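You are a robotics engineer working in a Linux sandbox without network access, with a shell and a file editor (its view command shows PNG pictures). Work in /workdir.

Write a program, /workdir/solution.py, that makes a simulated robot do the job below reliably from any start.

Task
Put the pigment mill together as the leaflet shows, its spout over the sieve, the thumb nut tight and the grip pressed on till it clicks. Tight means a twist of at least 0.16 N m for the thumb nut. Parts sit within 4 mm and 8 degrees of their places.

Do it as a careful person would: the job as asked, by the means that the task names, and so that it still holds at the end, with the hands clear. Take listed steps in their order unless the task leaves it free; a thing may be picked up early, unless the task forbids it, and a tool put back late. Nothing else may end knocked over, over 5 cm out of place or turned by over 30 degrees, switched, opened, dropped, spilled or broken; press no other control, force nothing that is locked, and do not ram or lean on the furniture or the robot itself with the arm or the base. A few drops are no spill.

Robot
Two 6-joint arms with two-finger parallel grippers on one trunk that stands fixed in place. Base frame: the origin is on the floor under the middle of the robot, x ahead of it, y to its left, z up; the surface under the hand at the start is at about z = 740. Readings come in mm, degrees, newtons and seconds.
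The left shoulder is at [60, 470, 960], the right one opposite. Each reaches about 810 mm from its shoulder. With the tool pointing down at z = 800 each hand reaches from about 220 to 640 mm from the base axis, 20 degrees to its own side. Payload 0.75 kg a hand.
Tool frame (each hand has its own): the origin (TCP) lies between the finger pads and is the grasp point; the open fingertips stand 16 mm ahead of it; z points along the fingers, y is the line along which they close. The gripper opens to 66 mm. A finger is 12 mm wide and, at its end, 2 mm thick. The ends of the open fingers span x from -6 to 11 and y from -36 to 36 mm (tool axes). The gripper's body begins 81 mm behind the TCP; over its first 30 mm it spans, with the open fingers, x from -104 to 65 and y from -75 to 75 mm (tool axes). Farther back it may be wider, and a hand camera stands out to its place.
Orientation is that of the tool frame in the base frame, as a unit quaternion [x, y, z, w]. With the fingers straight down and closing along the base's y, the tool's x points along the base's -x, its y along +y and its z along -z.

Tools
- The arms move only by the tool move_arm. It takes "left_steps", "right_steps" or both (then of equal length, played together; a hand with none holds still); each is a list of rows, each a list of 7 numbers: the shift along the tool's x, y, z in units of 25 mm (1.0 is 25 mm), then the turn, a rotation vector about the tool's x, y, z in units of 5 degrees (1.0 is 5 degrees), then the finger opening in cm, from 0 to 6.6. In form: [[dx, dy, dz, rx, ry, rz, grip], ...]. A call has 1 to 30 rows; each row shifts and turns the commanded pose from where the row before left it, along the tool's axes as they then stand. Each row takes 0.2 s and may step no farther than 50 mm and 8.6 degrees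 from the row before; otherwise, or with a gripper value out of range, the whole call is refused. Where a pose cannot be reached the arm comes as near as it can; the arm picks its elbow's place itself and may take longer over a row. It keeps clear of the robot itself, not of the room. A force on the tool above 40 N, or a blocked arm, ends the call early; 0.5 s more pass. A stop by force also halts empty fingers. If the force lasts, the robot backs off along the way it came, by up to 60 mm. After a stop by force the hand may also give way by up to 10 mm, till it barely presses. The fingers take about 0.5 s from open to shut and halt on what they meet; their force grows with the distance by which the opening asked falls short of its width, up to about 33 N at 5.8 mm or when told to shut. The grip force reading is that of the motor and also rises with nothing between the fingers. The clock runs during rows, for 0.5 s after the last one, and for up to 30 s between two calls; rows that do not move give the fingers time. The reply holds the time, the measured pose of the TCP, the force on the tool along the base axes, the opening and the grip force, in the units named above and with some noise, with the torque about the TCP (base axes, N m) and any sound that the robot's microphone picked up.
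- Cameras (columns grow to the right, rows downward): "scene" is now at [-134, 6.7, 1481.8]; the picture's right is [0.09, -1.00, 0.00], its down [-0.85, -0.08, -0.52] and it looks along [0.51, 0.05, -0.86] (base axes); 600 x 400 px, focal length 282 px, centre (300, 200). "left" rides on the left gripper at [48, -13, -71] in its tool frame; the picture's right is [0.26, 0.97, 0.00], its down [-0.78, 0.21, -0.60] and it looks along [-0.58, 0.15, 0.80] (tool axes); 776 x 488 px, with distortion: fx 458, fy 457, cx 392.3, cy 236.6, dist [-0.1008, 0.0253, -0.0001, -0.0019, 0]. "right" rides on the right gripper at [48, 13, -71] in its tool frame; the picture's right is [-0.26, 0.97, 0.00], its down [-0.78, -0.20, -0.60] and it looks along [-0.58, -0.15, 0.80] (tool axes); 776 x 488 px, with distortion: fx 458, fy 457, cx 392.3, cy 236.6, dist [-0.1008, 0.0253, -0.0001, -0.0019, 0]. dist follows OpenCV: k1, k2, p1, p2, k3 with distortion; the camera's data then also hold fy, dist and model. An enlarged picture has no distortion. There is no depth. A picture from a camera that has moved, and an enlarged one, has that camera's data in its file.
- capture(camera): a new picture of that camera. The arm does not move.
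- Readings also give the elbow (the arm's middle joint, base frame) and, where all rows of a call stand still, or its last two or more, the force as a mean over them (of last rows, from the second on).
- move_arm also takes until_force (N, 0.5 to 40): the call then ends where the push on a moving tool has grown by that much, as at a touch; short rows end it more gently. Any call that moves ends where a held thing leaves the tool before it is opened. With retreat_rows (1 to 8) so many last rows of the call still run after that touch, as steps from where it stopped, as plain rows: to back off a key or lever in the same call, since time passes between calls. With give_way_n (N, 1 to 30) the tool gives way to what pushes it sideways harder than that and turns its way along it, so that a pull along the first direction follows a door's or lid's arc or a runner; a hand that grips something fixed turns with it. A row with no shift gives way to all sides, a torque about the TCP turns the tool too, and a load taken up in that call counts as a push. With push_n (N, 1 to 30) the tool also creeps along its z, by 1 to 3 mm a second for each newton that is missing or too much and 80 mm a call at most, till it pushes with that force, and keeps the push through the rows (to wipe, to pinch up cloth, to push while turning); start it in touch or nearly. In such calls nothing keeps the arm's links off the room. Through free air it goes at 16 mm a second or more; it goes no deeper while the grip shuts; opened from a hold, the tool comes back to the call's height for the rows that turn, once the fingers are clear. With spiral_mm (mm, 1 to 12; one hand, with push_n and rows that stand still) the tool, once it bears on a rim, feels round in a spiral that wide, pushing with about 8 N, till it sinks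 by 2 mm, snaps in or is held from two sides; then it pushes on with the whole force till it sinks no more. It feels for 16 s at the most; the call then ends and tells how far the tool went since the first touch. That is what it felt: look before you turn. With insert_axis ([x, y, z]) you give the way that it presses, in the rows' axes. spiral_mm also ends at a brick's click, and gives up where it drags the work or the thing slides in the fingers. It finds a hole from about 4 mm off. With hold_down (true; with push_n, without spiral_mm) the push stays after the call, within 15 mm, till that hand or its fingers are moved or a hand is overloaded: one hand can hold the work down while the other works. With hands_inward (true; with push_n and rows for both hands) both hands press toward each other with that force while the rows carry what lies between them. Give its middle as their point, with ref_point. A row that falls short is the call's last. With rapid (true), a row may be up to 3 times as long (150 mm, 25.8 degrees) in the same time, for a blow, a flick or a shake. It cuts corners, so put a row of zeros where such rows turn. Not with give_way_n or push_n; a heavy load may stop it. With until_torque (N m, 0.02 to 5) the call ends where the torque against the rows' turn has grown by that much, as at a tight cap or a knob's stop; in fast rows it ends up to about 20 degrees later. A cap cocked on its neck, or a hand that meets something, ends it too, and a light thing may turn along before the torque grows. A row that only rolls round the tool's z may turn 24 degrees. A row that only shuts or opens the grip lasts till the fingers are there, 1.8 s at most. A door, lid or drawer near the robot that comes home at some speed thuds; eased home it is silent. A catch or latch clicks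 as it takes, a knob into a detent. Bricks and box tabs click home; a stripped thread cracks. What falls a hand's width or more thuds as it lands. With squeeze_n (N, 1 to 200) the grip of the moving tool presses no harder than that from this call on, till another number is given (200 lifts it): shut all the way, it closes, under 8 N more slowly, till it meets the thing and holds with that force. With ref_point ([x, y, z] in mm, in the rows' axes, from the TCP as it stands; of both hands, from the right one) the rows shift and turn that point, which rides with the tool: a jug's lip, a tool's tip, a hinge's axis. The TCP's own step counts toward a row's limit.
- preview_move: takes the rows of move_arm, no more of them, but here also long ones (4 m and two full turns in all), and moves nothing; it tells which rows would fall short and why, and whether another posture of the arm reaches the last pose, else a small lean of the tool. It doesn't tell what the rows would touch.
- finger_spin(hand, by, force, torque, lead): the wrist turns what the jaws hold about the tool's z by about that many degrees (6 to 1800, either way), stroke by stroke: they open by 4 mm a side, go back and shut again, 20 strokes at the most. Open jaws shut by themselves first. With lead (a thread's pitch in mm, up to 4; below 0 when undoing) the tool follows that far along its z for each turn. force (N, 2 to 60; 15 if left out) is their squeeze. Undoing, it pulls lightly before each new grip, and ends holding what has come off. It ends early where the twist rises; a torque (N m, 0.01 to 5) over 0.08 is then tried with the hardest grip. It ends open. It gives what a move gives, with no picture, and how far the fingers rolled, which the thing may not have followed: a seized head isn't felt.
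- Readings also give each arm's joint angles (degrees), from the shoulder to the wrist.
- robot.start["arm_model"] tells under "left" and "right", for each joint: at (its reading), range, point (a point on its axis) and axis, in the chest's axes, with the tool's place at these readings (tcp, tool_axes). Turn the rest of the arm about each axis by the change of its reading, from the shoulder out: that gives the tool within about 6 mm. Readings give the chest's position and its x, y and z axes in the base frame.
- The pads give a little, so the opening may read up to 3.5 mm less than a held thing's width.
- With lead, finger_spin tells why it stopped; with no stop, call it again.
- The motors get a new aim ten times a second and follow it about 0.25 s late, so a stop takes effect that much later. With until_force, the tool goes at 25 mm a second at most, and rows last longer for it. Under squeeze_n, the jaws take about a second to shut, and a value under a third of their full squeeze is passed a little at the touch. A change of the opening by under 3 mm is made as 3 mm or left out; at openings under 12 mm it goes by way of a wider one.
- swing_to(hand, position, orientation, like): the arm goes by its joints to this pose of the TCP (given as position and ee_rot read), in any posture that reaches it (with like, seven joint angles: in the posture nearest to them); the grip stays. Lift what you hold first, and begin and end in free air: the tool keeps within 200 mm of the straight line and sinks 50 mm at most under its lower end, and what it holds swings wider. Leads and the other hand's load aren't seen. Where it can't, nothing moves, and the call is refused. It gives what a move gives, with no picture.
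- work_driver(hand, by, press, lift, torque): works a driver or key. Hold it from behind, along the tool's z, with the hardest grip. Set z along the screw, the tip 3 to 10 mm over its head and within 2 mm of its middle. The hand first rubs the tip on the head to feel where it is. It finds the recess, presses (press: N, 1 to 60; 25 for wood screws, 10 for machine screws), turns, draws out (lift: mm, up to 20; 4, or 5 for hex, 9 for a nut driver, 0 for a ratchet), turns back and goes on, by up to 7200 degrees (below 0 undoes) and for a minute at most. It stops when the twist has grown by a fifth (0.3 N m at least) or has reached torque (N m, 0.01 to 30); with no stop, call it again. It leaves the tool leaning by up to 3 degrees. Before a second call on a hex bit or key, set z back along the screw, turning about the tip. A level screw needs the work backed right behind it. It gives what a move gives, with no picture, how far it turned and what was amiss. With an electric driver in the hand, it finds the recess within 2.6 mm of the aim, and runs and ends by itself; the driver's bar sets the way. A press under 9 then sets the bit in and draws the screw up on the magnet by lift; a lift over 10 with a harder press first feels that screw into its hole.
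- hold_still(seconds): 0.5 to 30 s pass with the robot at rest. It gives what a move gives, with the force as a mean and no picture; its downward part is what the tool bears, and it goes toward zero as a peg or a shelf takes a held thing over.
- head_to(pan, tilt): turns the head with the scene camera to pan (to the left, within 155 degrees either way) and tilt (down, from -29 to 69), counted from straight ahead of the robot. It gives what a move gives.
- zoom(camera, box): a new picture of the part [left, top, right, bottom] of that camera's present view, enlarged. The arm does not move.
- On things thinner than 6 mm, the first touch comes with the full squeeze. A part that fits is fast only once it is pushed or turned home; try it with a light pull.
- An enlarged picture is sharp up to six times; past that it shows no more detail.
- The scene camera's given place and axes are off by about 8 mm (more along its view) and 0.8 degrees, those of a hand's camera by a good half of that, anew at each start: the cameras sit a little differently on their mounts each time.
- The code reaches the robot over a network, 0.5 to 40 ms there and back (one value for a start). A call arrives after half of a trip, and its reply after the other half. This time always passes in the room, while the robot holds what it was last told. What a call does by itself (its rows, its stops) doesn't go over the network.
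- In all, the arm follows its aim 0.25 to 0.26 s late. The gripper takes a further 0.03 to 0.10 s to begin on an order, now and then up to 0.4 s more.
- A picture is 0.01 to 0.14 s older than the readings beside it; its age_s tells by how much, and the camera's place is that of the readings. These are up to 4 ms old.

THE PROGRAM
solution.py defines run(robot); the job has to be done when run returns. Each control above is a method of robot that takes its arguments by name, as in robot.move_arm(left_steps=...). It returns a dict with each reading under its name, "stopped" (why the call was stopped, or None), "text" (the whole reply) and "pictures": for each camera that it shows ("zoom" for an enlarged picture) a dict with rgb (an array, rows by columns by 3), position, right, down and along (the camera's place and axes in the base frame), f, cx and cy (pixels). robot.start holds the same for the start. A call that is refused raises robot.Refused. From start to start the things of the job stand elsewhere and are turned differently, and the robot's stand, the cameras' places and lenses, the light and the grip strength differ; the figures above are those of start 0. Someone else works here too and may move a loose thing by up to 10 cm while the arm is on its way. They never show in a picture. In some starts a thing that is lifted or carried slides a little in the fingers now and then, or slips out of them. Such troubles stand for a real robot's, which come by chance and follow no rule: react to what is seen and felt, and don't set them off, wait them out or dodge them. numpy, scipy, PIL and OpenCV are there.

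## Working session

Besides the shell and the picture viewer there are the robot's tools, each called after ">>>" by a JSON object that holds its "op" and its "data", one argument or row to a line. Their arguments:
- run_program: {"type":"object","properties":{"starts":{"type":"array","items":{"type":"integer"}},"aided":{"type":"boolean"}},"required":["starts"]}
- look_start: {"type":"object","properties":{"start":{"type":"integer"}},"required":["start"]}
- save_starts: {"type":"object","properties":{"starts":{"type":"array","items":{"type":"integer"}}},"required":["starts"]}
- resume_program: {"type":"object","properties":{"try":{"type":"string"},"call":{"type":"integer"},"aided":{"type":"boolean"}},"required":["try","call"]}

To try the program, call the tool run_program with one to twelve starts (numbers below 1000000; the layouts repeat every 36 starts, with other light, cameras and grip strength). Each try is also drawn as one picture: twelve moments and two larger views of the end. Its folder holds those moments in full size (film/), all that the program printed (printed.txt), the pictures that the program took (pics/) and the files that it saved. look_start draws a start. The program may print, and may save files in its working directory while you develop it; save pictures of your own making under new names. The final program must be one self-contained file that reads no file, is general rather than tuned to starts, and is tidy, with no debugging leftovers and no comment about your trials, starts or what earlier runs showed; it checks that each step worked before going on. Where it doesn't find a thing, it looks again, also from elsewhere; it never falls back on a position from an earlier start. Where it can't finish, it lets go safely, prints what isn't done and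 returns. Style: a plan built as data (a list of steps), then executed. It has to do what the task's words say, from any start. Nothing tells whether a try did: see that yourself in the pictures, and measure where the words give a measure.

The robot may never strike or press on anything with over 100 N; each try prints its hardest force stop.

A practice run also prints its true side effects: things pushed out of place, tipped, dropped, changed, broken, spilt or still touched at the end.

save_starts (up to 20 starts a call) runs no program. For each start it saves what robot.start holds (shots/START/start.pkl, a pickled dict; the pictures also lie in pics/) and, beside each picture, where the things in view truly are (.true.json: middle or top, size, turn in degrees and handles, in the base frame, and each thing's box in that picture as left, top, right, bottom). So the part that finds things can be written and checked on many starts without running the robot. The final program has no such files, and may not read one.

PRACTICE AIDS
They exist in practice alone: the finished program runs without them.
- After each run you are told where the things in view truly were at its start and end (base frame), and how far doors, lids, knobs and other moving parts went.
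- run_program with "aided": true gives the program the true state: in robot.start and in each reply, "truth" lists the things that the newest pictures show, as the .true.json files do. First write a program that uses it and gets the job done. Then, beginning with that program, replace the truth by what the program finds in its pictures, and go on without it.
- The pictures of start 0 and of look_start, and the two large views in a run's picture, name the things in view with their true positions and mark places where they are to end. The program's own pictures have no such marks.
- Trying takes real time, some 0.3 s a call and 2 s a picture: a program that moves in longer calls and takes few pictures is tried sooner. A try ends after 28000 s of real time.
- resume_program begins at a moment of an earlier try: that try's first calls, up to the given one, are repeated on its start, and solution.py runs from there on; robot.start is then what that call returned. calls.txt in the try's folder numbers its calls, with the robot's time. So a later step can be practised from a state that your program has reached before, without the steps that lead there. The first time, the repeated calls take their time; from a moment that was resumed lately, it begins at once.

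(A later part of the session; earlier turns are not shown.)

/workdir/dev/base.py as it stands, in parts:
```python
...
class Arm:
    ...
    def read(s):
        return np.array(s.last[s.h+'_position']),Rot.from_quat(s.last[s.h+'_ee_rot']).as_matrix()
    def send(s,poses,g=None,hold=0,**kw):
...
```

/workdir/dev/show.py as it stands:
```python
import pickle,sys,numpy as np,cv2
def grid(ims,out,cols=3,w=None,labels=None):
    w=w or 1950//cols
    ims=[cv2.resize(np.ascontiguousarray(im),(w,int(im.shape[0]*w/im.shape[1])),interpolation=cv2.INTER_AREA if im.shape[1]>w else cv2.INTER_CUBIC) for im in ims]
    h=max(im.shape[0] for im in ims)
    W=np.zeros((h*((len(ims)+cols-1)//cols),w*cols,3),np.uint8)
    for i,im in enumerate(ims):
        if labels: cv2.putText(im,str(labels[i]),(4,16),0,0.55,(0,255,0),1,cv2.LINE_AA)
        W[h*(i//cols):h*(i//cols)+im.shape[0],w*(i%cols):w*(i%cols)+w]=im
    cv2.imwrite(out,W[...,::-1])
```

View /workdir/m.png

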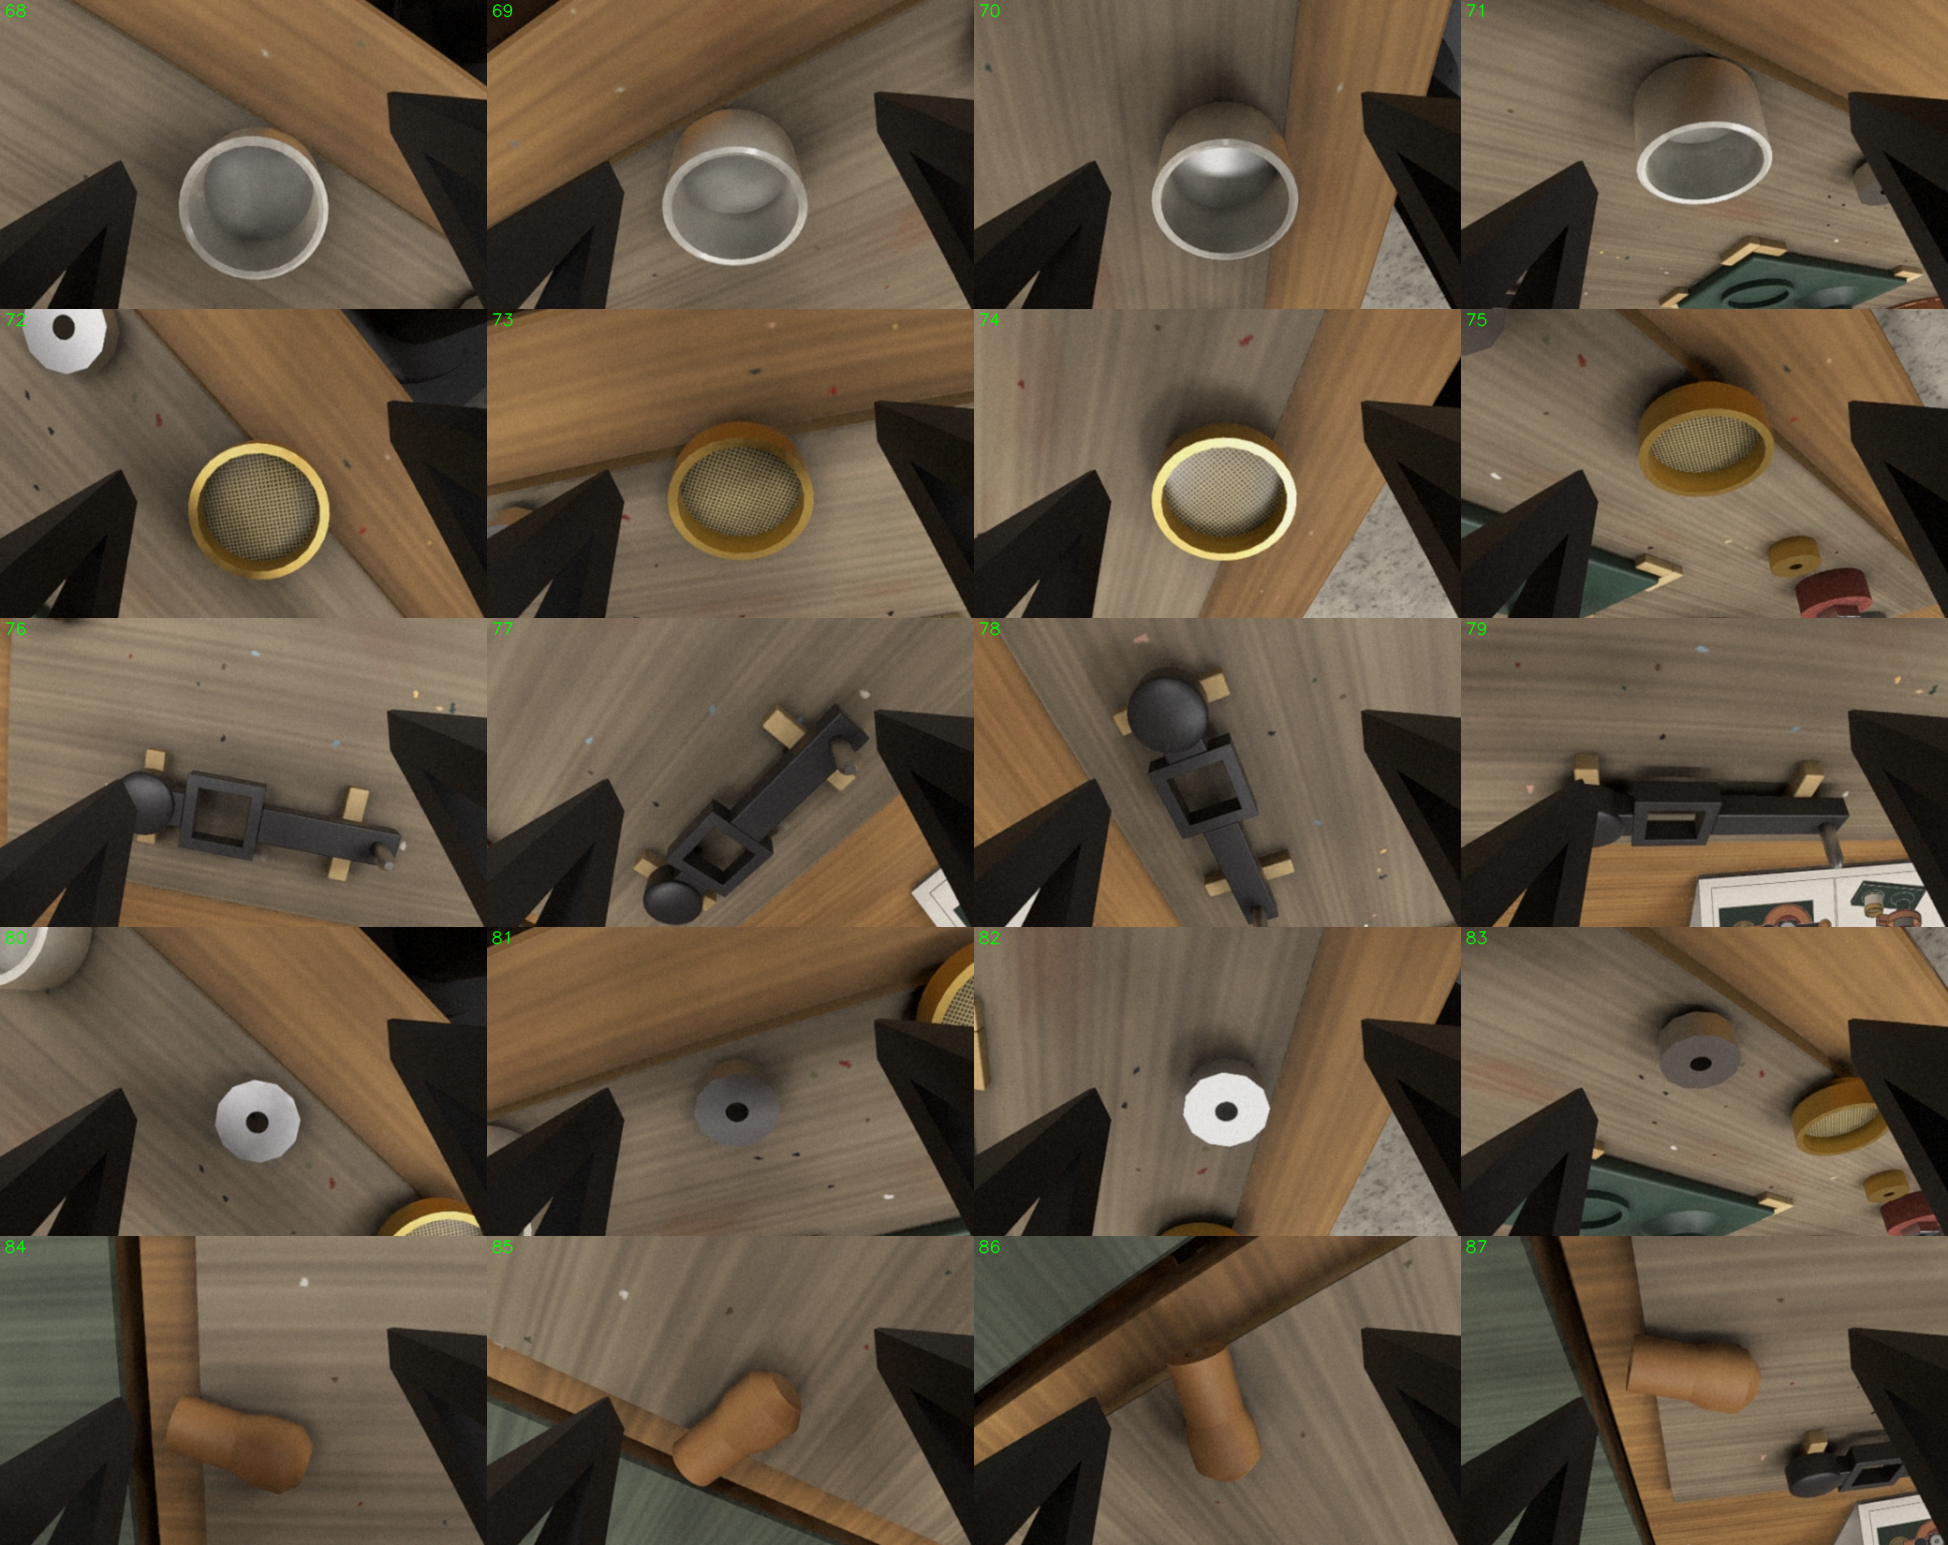

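View /workdir/m2.png

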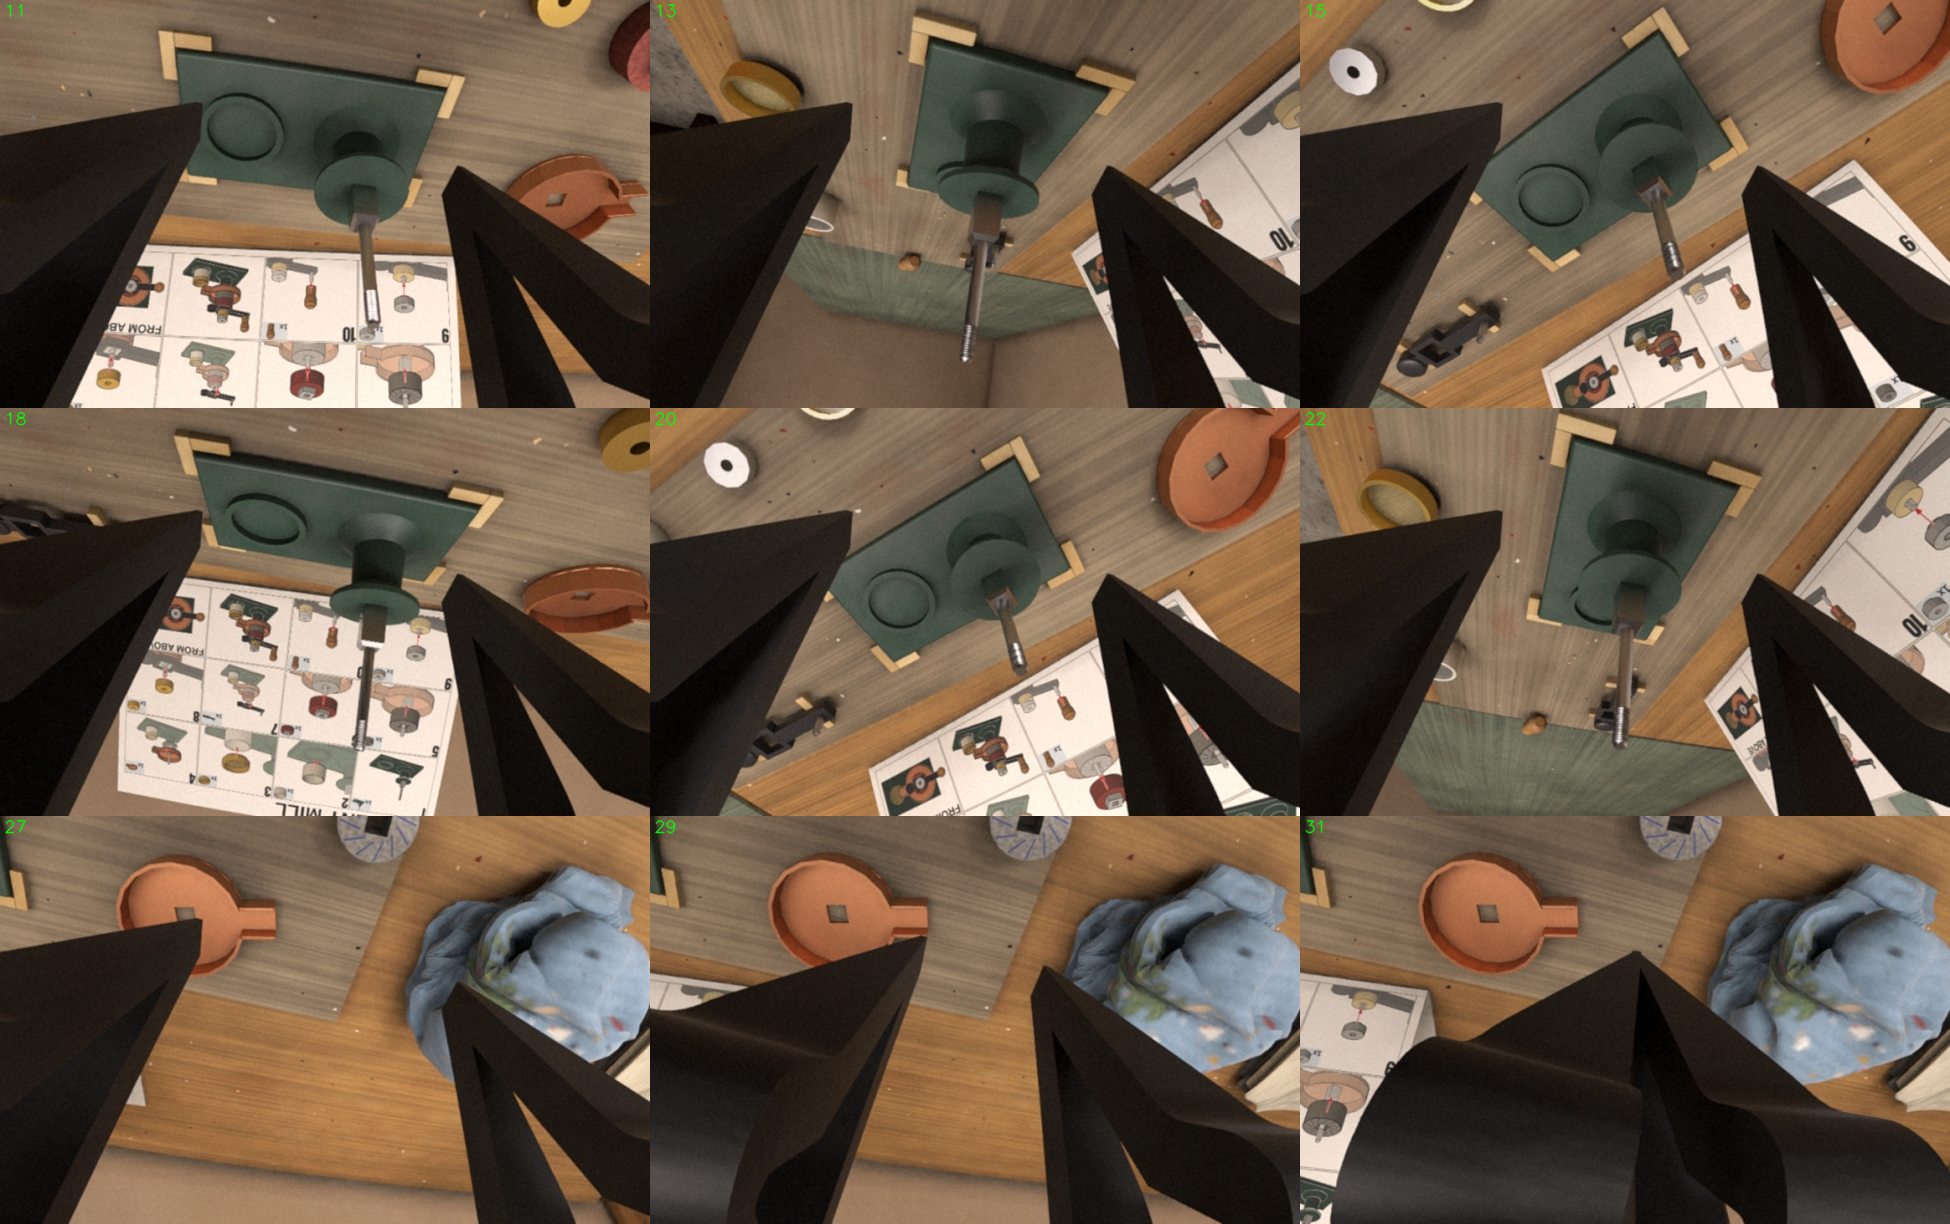

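```bash
mkdir -p /workdir/src; cd /workdir; cat > src/a_geometry.py <<'E'
import itertools

import cv2
import numpy as np
from scipy.spatial import ConvexHull
from scipy.spatial.transform import Rotation

# ----------------------------------------------------------------------------
# Poses: 4 x 4 matrices, lengths in mm, angles in degrees
# ----------------------------------------------------------------------------

UP = np.array([0.0, 0.0, 1.0])
norm = np.linalg.norm
inv = np.linalg.inv


def unit(v):
    return np.asarray(v, float) / max(norm(v), 1e-12)


def wrap(angle, period=360.0):
    return (angle + period / 2) % period - period / 2


def pose(p=(0, 0, 0), R=None):
    T = np.eye(4)
    T[:3, 3] = p
    if R is not None:
        T[:3, :3] = R
    return T


def shift(x=0.0, y=0.0, z=0.0):
    return pose((x, y, z))


def turn(vector):
    """Pure rotation by a rotation vector."""
    return pose(R=cv2.Rodrigues(np.radians(np.asarray(vector, float)))[0])


def rx(angle):
    return turn((angle, 0, 0))


def ry(angle):
    return turn((0, angle, 0))


def rz(angle):
    return turn((0, 0, angle))


def rotvec(R):
    return Rotation.from_matrix(R[:3, :3]).as_rotvec(degrees=True)


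def apply(T, points):
    return np.asarray(points, float) @ T[:3, :3].T + T[:3, 3]


def nudge(T, step):
    """T shifted by step[:3] and turned about its own origin by step[3:], in outer axes."""
    return pose(T[:3, 3] + step[:3], turn(step[3:])[:3, :3] @ T[:3, :3])


def gap(A, B):
    """The step that nudges A into B."""
    return np.r_[B[:3, 3] - A[:3, 3], rotvec(B[:3, :3] @ A[:3, :3].T)]


def lifted(T, height):
    return shift(z=height) @ T


def heading(v):
    return np.degrees(np.arctan2(v[1], v[0]))


def angle_between(a, b):
    return np.degrees(np.arccos(np.clip(unit(a) @ unit(b), -1, 1)))


def lean(T):
    return angle_between(T[:3, 2], UP)


def turn_onto(a, b):
    """The smallest rotation that takes direction a to direction b."""
    return turn(unit(np.cross(a, b)) * angle_between(a, b))


def polygon(radius, sides, phase=0.0):
    a = np.radians(phase) + np.arange(sides) * 2 * np.pi / sides
    return radius * np.c_[np.cos(a), np.sin(a)]


def rectangle(x0, x1, y0, y1):
    return np.array([[x0, y0], [x1, y0], [x1, y1], [x0, y1]], float)


def square(side):
    return rectangle(-side / 2, side / 2, -side / 2, side / 2)


def at_height(outline, z):
    return np.c_[outline, np.full(len(outline), float(z))]


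def half_spaces(points):
    planes = ConvexHull(points).equations
    return planes[np.unique(planes.round(4) + 0.0, axis=0, return_index=True)[1]]


class Shape:
    """A rigid thing: its visible edges and the convex pieces (less a hollow) that make it up."""

    SPACING = 0.6

    def __init__(self):
        self.points = np.zeros((0, 3))
        self.tangents = np.zeros((0, 3))
        self.weights = np.zeros(0)
        self.cones = []
        self.solids = []
        self.corners = np.zeros((0, 3))

    def _add(self, points, tangents, weight):
        self.points = np.vstack([self.points, points])
        self.tangents = np.vstack([self.tangents, tangents])
        self.weights = np.r_[self.weights, np.full(len(points), float(weight))]
        return self

    def line(self, a, b, weight=1.0):
        a, b = np.array(a, float), np.array(b, float)
        n = max(1, round(norm(b - a) / self.SPACING))
        t = (np.arange(n)[:, None] + 0.5) / n
        return self._add(a + t * (b - a), np.tile(unit(b - a), (n, 1)), weight)

    def loop(self, corners, weight=1.0):
        for a, b in zip(corners, np.roll(corners, -1, axis=0)):
            self.line(a, b, weight)
        return self

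    def circle(self, radius, z, centre=(0, 0), weight=1.0):
        ring = polygon(1.0, max(12, round(2 * np.pi * radius / self.SPACING)))
        return self._add(at_height(ring * radius + centre, z), at_height(ring[:, ::-1] * (-1, 1), 0), weight)

    def solid(self, corners, hollow=None):
        corners = np.asarray(corners, float)
        middle = (corners.min(0) + corners.max(0)) / 2
        self.solids.append((half_spaces(corners), None if hollow is None else half_spaces(hollow),
                            middle, norm(corners - middle, axis=1).max()))
        self.corners = np.vstack([self.corners, corners])
        return self

    def block(self, outline, z0, z1, hollow=None):
        return self.solid(np.vstack([at_height(outline, z0), at_height(outline, z1)]), hollow)

    def prism(self, outline, z0, z1, top=1.0, foot=1.0, sides=1.0, hollow=None):
        """An upright prism; top, foot and sides weigh its edges."""
        if top:
            self.loop(at_height(outline, z1), top)
        if foot:
            self.loop(at_height(outline, z0), foot)
        for corner in outline if sides else ():
            self.line((*corner, z0), (*corner, z1), sides)
        return self.block(outline, z0, z1, hollow)

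    def lathe(self, profile, rims, centre=(0, 0), hollow=None, weight=1.0):
        """A turned piece from (radius, z) pairs going up; rims weighs the circle at each pair."""
        for (radius, z), rim in zip(profile, rims):
            if rim:
                self.circle(radius, z, centre, rim)
        for (r0, z0), (r1, z1) in zip(profile, profile[1:]):
            if z1 > z0:
                if weight:
                    self.cones.append((np.array(centre, float), r0, z0, r1, z1, weight))
                self.solid(np.vstack([at_height(polygon(r0, 20) + centre, z0),
                                      at_height(polygon(r1, 20) + centre, z1)]), hollow)
        return self

    def edges(self, eye):
        """Edge points, tangents and weights for an eye given in the shape's own frame."""
        points, tangents, weights = [self.points], [self.tangents], [self.weights]
        for centre, r0, z0, r1, z1, weight in self.cones:
            out = eye[:2] - centre
            cosine = (r0 + (r1 - r0) / (z1 - z0) * (eye[2] - z0)) / max(norm(out), 1e-6)
            if abs(cosine) >= 1:
                continue
            n = max(1, round((z1 - z0) / self.SPACING))
            t = (np.arange(n)[:, None] + 0.5) / n
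            for side in (-1, 1):
                a = np.arctan2(out[1], out[0]) + side * np.arccos(cosine)
                d = np.array([np.cos(a), np.sin(a)])
                low, high = np.r_[centre + r0 * d, z0], np.r_[centre + r1 * d, z1]
                points.append(low + t * (high - low))
                tangents.append(np.tile(unit(high - low), (n, 1)))
                weights.append(np.full(n, weight))
        return np.vstack(points), np.vstack(tangents), np.concatenate(weights)

    def hides(self, eye, points, slack=0.35):
        """Which sight lines from the eye to the points pass through the shape (own frame)."""
        rays = points - eye
        length = norm(rays, axis=1)
        rays = rays / length[:, None]
        hidden = np.zeros(len(points), bool)

        def span(planes, d, grow):
            height = planes[:, :3] @ eye + planes[:, 3] - grow
            rate = d @ planes[:, :3].T
            rate[np.abs(rate) < 1e-9] = 1e-9
            t = -height / rate
            return np.where(rate < 0, t, -np.inf).max(1), np.where(rate > 0, t, np.inf).min(1)

        for planes, hollow, middle, radius in self.solids:
            along = rays @ (middle - eye)
            near = np.flatnonzero(~hidden & (norm(middle - eye) ** 2 - along ** 2 < radius ** 2))
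            if len(near):
                enter, leave = span(planes, rays[near], -slack)
                enter, leave = np.maximum(enter, 0), np.minimum(leave, length[near])
                hit = leave > enter
                if hollow is not None:
                    first, last = span(hollow, rays[near], abs(slack))
                    hit &= (first > enter) | (last < leave)
                hidden[near] = hit
        return hidden

    def clearance(self, points):
        """A lower bound of each point's distance from the shape, below zero inside (own frame)."""
        least = np.full(len(points), np.inf)
        for planes, hollow, _, _ in self.solids:
            distance = (points @ planes[:, :3].T + planes[:, 3]).max(1)
            if hollow is not None:
                distance = np.maximum(distance, -(points @ hollow[:, :3].T + hollow[:, 3]).max(1))
            least = np.minimum(least, distance)
        return least


def bore(outline, z0, z1):
    return np.vstack([at_height(outline, z0), at_height(outline, z1)])


E
cat > src/c_vision.py <<'E'
# ----------------------------------------------------------------------------
# Seeing: shapes are fitted to the edges in pictures
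# ----------------------------------------------------------------------------


class Frame:
    """A pose relative to a parent frame; with a spread (mm, degrees) a fit may adjust it."""

    def __init__(self, T, spread=None, parent=None, shape=None):
        self.T, self.expected, self.parent, self.shape = T.copy(), T.copy(), parent, shape
        self.spread = None if spread is None else np.repeat(spread, 3) if len(spread) == 2 else np.array(spread)
        self.doubt = self.spread

    @property
    def world(self):
        return self.T if self.parent is None else self.parent.world @ self.T

    def chain(self):
        return [self] + ([] if self.parent is None else self.parent.chain())


class View:
    """A picture, with the frame of the camera that took it."""

    BINS = 8

    def __init__(self, picture, frame):
        self.frame = frame
        self.rgb = np.asarray(picture["rgb"])[..., :3]
        self.size = np.array(self.rgb.shape[1::-1])
        self.f = np.array([picture["f"], picture.get("fy", picture["f"])], float)
        self.centre = np.array([picture["cx"], picture["cy"]], float) - 0.5
        self.dist = np.array(picture["dist"], float) if picture.get("dist") is not None else np.zeros(5)
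        self.log = np.log(cv2.GaussianBlur(self.rgb.astype(np.float32), (0, 0), 0.7) + 25)
        self.tones = self.log @ np.float32([[0.33, 1.3, 0.6], [0.34, -1.3, 0.6], [0.33, 0, -1.2]])
        self.maps = {}

    def pixels(self, points):
        """Pixel places of points in the world; far outside for those behind the camera."""
        p = apply(inv(self.frame.world), points)
        x, y = np.moveaxis(p[..., :2] / np.maximum(p[..., 2:], 1e-3), -1, 0)
        k1, k2, p1, p2, _ = self.dist
        r2 = np.minimum(x * x + y * y, 1.5)
        gain = 1 + k1 * r2 + k2 * r2 * r2
        return np.stack([x * gain + 2 * p1 * x * y + p2 * (r2 + 2 * x * x),
                         y * gain + p1 * (r2 + 2 * y * y) + 2 * p2 * x * y], -1) * self.f + self.centre

    def ray(self, pixel):
        camera = np.array([[self.f[0], 0, self.centre[0]], [0, self.f[1], self.centre[1]], [0, 0, 1]])
        xy = cv2.undistortPoints(np.array(pixel, float).reshape(1, 1, 2), camera, self.dist).ravel()
        return unit(self.frame.world[:3, :3] @ np.r_[xy, 1])

    def inside(self, pixels, border=3):
        return ((pixels > border) & (pixels < self.size - 1 - border)).all(-1)

    def sample(self, image, pixels):
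        flat = np.float32(pixels).reshape(len(pixels), -1, 2)
        values = cv2.remap(image, flat, None, cv2.INTER_LINEAR, borderMode=cv2.BORDER_REPLICATE)
        return values.reshape(pixels.shape[:-1] + image.shape[2:])

    def edge_maps(self, step):
        """Edge strength (0 to 1) in each direction, at one value for every step pixels."""
        if step not in self.maps:
            tones = cv2.GaussianBlur(self.tones, (0, 0), 0.6 if step <= 2 else 1.0)
            gx, gy = (cv2.Sobel(tones, cv2.CV_32F, *d, ksize=3) / 8 for d in ((1, 0), (0, 1)))
            xx, yy, xy = (gx * gx).sum(2), (gy * gy).sum(2), (gx * gy).sum(2)
            floor = (0.022 if step <= 2 else 0.017) ** 2
            maps = []
            for a in np.arange(self.BINS) * np.pi / self.BINS:
                across = xx * np.cos(a) ** 2 + yy * np.sin(a) ** 2 + xy * np.sin(2 * a)
                strength = np.float32(np.maximum(4 * across - 3 * (xx + yy), 0) / (xx + yy + floor))
                if step > 2:
                    strength = cv2.dilate(strength, np.ones((3, 3), np.uint8) if step <= 4 else np.ones((5, 5), np.uint8))
                strength = cv2.GaussianBlur(strength, (0, 0), 0.4 * step)
                maps.append(np.ascontiguousarray(strength[::step, ::step]))
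            self.maps[step] = maps
        return self.maps[step]


def visible(view, points, things, own=None):
    """Which points no thing hides; things other than own get a margin."""
    eye = view.frame.world[:3, 3]
    clear = np.ones(len(points), bool)
    for thing in things:
        back = inv(thing.world)
        slack = 0.35 if thing is own else getattr(thing.shape, "slack", 0.35)
        clear[clear] = ~thing.shape.hides(apply(back, eye), apply(back, points[clear]), slack)
    return clear


def outline(view, body, others=(), spacing=5.0, most=400, border=3):
    """The body's visible edge samples: own points, pixels, normals in the picture, weights."""
    T = body.world
    own, tangents, weights = body.shape.edges(apply(inv(T), view.frame.world[:3, 3]))
    points = apply(T, own)
    pixels = view.pixels(points)
    run = view.pixels(points + tangents @ T[:3, :3].T * Shape.SPACING) - pixels
    length = norm(run, axis=1) * view.inside(pixels, border)
    walked = np.floor(np.cumsum(length) / max(spacing, length.sum() / (1.5 * most)))
    keep = np.flatnonzero(np.diff(walked, prepend=0) > 0)
    keep = keep[visible(view, points[keep], [body] + [o for o in others if o is not body], body)]
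    return own[keep], pixels[keep], run[keep][:, ::-1] * (1, -1) / length[keep, None], weights[keep]


def edge_peaks(view, pixels, normals, reach):
    """Along each normal: the offsets and the strengths (0 to 1) of the edges found."""
    offsets = np.arange(-reach - 2, reach + 2.1, 0.5)
    sideways = normals[:, ::-1] * (1, -1)
    grid = (pixels[:, None, None] + normals[:, None, None] * offsets[:, None, None]
            + sideways[:, None, None] * np.array([-2.0, -0.7, 0.7, 2.0])[:, None])
    tones = view.sample(view.tones, grid)
    profile = tones.mean(2)
    slope = norm(profile[:, 3:] - profile[:, :-3], axis=2) / 1.5
    skew = norm(tones[:, :, 3] - tones[:, :, 0], axis=2)[:, 2:-3] / 4
    left, middle, right = slope[:, :-2], slope[:, 1:-1], slope[:, 2:]
    peak = (middle > left) & (middle >= right)
    between = 0.25 * (left - right) / np.minimum(left - 2 * middle + right, -1e-9)
    strength = peak * middle ** 2 / (middle ** 2 + 0.022 ** 2 + 5 * skew ** 2)
    best = np.argsort(-strength, axis=1)[:, :max(2, min(6, int(reach)))]
    places = offsets[2:-3] + 0.25 + np.clip(between, -0.25, 0.25)
    return np.take_along_axis(places, best, 1), np.take_along_axis(strength, best, 1)


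def fit(pairs, things=(), reaches=(8, 4, 2), spacing=5.0, most=400):
    """Adjusts all loose frames so that each (view, body) pair's edges match the picture.

    Returns each pair's share of matched edges and its count of samples."""
    loose = []
    for frame in itertools.chain.from_iterable(v.frame.chain() + b.chain() for v, b in pairs):
        if frame.spread is not None and frame not in loose:
            loose.append(frame)
    size = 6 * len(loose)
    stiffness = np.concatenate([f.spread for f in loose] + [[]]) ** -2.0
    scores = []
    for reach in reaches:
        terms = []
        for view, body in pairs:
            own, pixels, normals, weights = outline(view, body, things, spacing, most)
            if len(own) < 4:
                terms.append(None)
                continue
            points = apply(body.world, own)
            slope = np.stack([((view.pixels(points + 0.01 * d) - pixels) * normals).sum(1) for d in np.eye(3)], 1) * 100
            J = np.zeros((len(own), size))
            for i, frame in enumerate(loose):
                sign = (frame in body.chain()) - (frame in view.frame.chain())
                axes = np.eye(3) if frame.parent is None else frame.parent.world[:3, :3]
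                lever = np.radians(np.cross(points - frame.world[:3, 3], slope))
                J[:, 6 * i:6 * i + 6] = sign * np.c_[slope @ axes, lever @ axes]
            terms.append((J, weights, *edge_peaks(view, pixels, normals, reach)))
        drift = np.concatenate([gap(f.expected, f.T) for f in loose] + [[]])
        step = np.zeros(size)
        for width in np.geomspace(0.6 * reach, max(0.2 * reach, 0.55), 7):
            H, g, scores = np.diag(stiffness), -stiffness * drift, []
            for term in terms:
                if term is None:
                    scores.append((0.0, 0))
                    continue
                J, weights, places, strength = term
                miss = places - (J @ step)[:, None]
                pull = strength ** 2 * np.exp(-0.5 * (miss / width) ** 2)
                trust = weights[:, None] * pull / (pull.sum(1, keepdims=True) + 0.15) / (1.0 + width ** 2)
                H = H + J.T @ (J * trust.sum(1)[:, None])
                g = g + J.T @ (trust * places).sum(1)
                match = (strength * np.exp(-0.5 * (miss / 1.0) ** 2)).max(1)
                scores.append((float(match @ weights / weights.sum()), len(J)))
            step = np.linalg.solve(H, g)
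        doubt = np.sqrt(np.diag(inv(H)))
        for i, frame in enumerate(loose):
            frame.T, frame.doubt = nudge(frame.T, step[6 * i:6 * i + 6]), doubt[6 * i:6 * i + 6]
    return scores


def slide(view, pixels, normals, weights, reach, step):
    """Slides an outline over the picture: the edge scores for all shifts within reach pixels."""
    maps, n = view.edge_maps(step), int(np.ceil(reach / step))
    height, width = maps[0].shape
    total = np.zeros((2 * n + 1, 2 * n + 1), np.float32)
    bins = np.round(np.arctan2(normals[:, 1], normals[:, 0]) / np.pi * View.BINS).astype(int) % View.BINS
    for (x, y), b, w in zip((np.round(pixels / step).astype(int) - n).tolist(), bins.tolist(), weights.tolist()):
        x0, y0, x1, y1 = max(x, 0), max(y, 0), min(x + 2 * n + 1, width), min(y + 2 * n + 1, height)
        if x1 > x0 and y1 > y0:
            total[y0 - y:y1 - y, x0 - x:x1 - x] += w * maps[b][y0:y1, x0:x1]
    return total / max(weights.sum(), 1e-6)


def best_shifts(scores, step, count):
    """The highest local peaks of slide's result, as (score, shift in pixels)."""
    rows, columns = np.nonzero(scores >= cv2.dilate(scores, np.ones((5, 5), np.uint8)))
    order = np.argsort(-scores[rows, columns])[:count]
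    return [(float(scores[rows[i], columns[i]]), (np.array([columns[i], rows[i]]) - len(scores) // 2) * step)
            for i in order]


def camera_pose(picture):
    R = np.c_[picture["right"], picture["down"], picture["along"]]
    return pose(picture["position"], Rotation.from_matrix(R).as_matrix())


E
cat > dev/lib.py <<'E'
import glob,pickle,sys,os,time
import numpy as np
np.set_printoptions(precision=2,suppress=True,linewidth=170)
for _f in sorted(glob.glob('/workdir/src/*.py')):
    exec(compile(open(_f).read(),_f,'exec'),globals())
sys.path.insert(0,'/workdir/dev')
from show import grid
def draw(view,bodies,things=(),scale=2,im=None,col=(0,255,0),crop=None):
    if im is None: im=cv2.resize(np.ascontiguousarray(view.rgb),None,fx=scale,fy=scale,interpolation=cv2.INTER_CUBIC)
    allp=[]
    for b in bodies:
        _,px,n,w=outline(view,b,things,spacing=4,most=1500)
        allp.append(px)
        for p in px: cv2.circle(im,tuple(np.round(((p+.5)*scale-.5)*8).astype(int).tolist()),6,col,-1,cv2.LINE_AA,3)
    if crop is not None and len(np.vstack(allp)):
        P=np.vstack(allp); c=(P.min(0)+P.max(0))/2; h=(P.max(0)-P.min(0)).max()/2+crop
        im=cv2.getRectSubPix(im,(int(2*h*scale),int(2*h*scale)),tuple((c*scale).tolist()))
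    return im
E
cat > /tmp/t.py <<'E'
exec(open('/workdir/dev/lib.py').read())
D=pickle.load(open('runs/004_start13/data.pkl','rb'))['D']
def stand():
    s=Shape()
    s.prism(rectangle(-55,55,-135,55),0,10)
    s.lathe([(31,10),(31,16)],[1,1],centre=(0,-90),hollow=bore(polygon(26,20)+(0,-90),0,30)).circle(26,16,(0,-90))
    s.lathe([(35,10),(19,20),(19,60),(32,60),(32,64)],[1,1,0,1,1])
    s.prism(square(16),64,96)
    s.lathe([(4,96),(4,164),(2,167)],[0,0,1])
    return s
b=Frame(pose((474,40,752)),shape=stand())
ims=[]
for i in (1,13,18,50):
    v=View(D[i]['pic'],Frame(camera_pose(D[i]['pic']),(8,3)))
    _,px,n,w=outline(v,b)
    sc,sh=best_shifts(slide(v,px,n,w,90,4),4,1)[0]
    c=v.pixels(b.world[:3,3]+[0,-30,30])
    v.frame.T[:3,:3]=turn_onto(v.ray(c+sh),v.ray(c))[:3,:3]@v.frame.T[:3,:3]
    t=time.time();print(sc,sh,fit([(v,b)],reaches=(12,8,6,4,2)),gap(v.frame.expected,v.frame.T),time.time()-t)
    ims.append(draw(v,[b],scale=3,crop=25))
grid(ims,'m.png',2,w=900)
E
python3 /tmp/t.py
```

```text
0.6002527752193795 [ -4 -20] [(0.5245992970716474, 422)] [-42.91  -1.33   0.78  -0.94  -1.24   0.84] 0.0525364875793457
0.5950500317314426 [ 0 24] [(0.5254279844146893, 359)] [-5.06 -0.58 -5.84  1.57  0.05  0.98] 0.04863452911376953
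0.5869842529296875 [12 -4] [(0.5059410594803525, 441)] [-6.1  -7.5  -5.93 -0.87 -2.58  0.73] 0.06340980529785156
0.6664128480134187 [ 0 -4] [(0.48595002838722584, 436)] [ -7.55 -11.74  -7.95   0.93  -2.27   1.59] 0.06574845314025879
```

View /workdir/m.png

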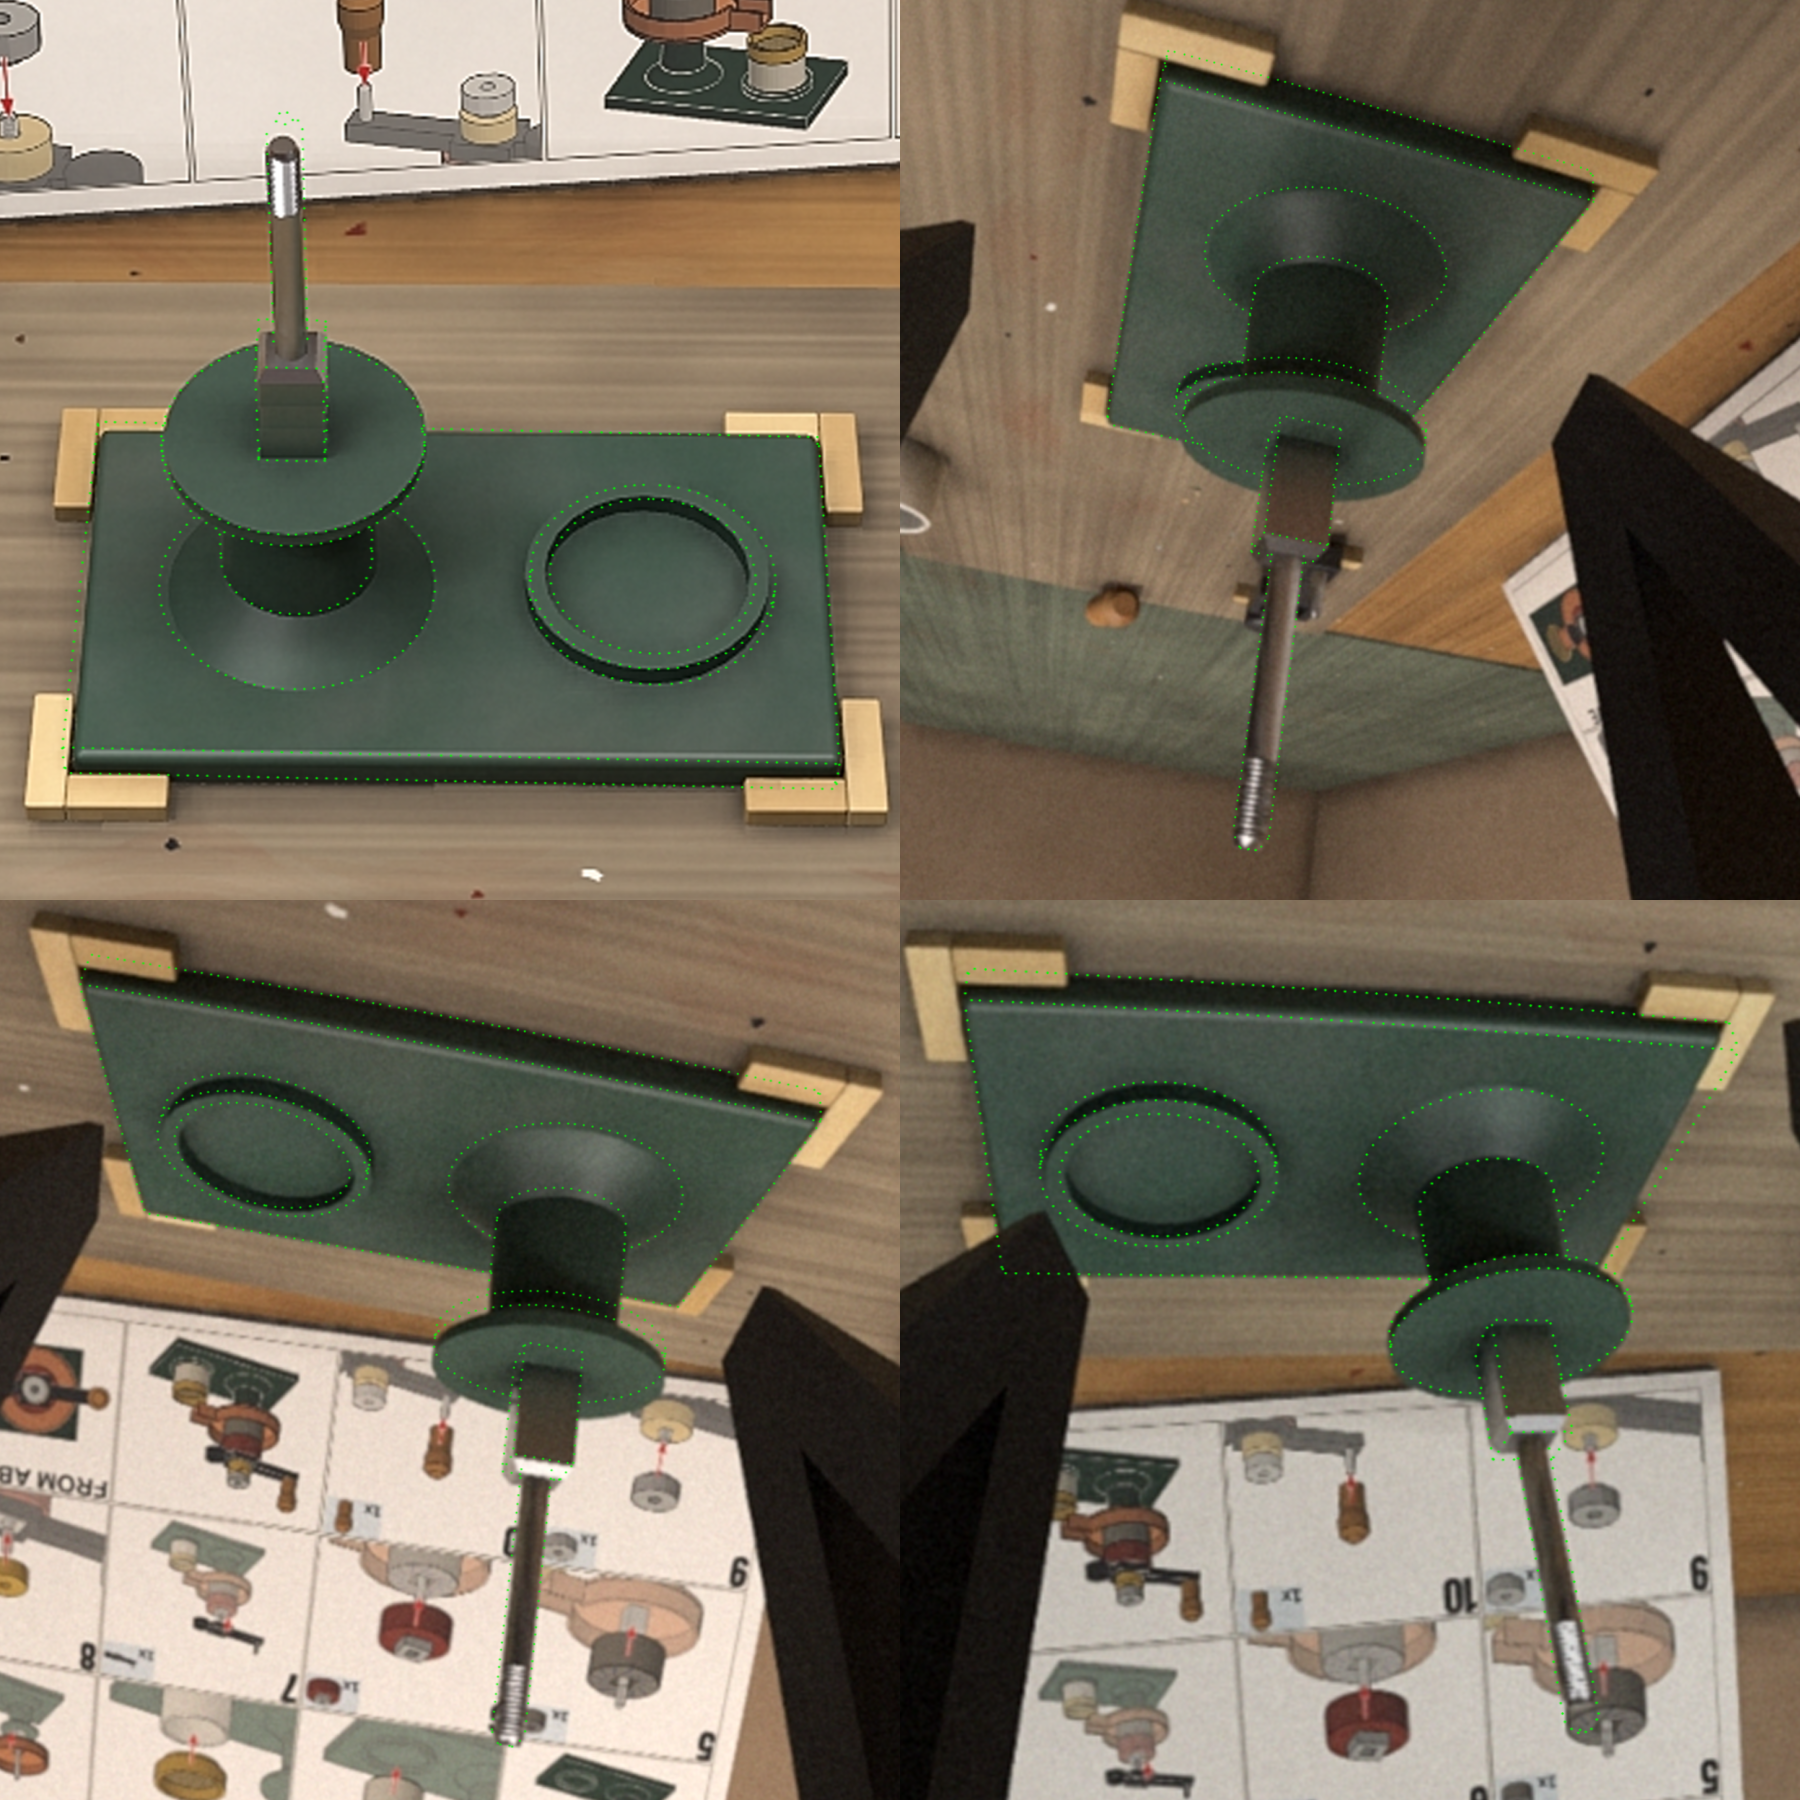

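```bash
cd /workdir; cat > /tmp/t.py <<'E'
exec(open('/workdir/dev/lib.py').read())
D=pickle.load(open('runs/004_start13/data.pkl','rb'))['D']
ims=[]
for i in (27,29,63,65):
    im=(255*(D[i]['pic']['rgb']/255.)**0.45).astype(np.uint8).copy()
    for x in range(0,776,50):
        cv2.line(im,(x,0),(x,6),(255,0,0)); cv2.putText(im,str(x),(x,16),0,0.35,(255,0,0))
        for y in range(0,488,50): cv2.circle(im,(x,y),1,(255,0,0),-1)
    for y in range(0,488,50): cv2.putText(im,str(y),(0,y),0,0.35,(255,0,0))
    ims.append(im)
grid(ims,'m.png',2,w=970)
for s in ('13','15'):
  D=pickle.load(open(f'runs/004_start{s}/data.pkl','rb'))['D']
  for h in('left','right'):
    M=[]
    for d in D:
        if d['cam']==h:
            r=d['read'];T=pose(r[h+'_position'],Rotation.from_quat(r[h+'_ee_rot']).as_matrix())
            M.append(gap(np.eye(4),inv(T)@camera_pose(d['pic'])))
    print(h,np.mean(M,0),np.std(M,0))
E
python3 /tmp/t.py
```

```text
left [ 48.27 -12.18 -71.33 -31.18 -23.97  72.38] [0.41 0.25 0.16 0.06 0.06 0.05]
right [ 47.47  12.5  -72.29 -25.69 -33.33 100.74] [0.45 0.39 0.24 0.05 0.06 0.05]
left [ 47.7  -12.3  -71.2  -31.17 -24.03  72.42] [0.42 0.25 0.34 0.07 0.1  0.04]
right [ 47.78  12.36 -72.2  -25.66 -33.4  100.8 ] [0.42 0.2  0.24 0.06 0.07 0.05]
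```

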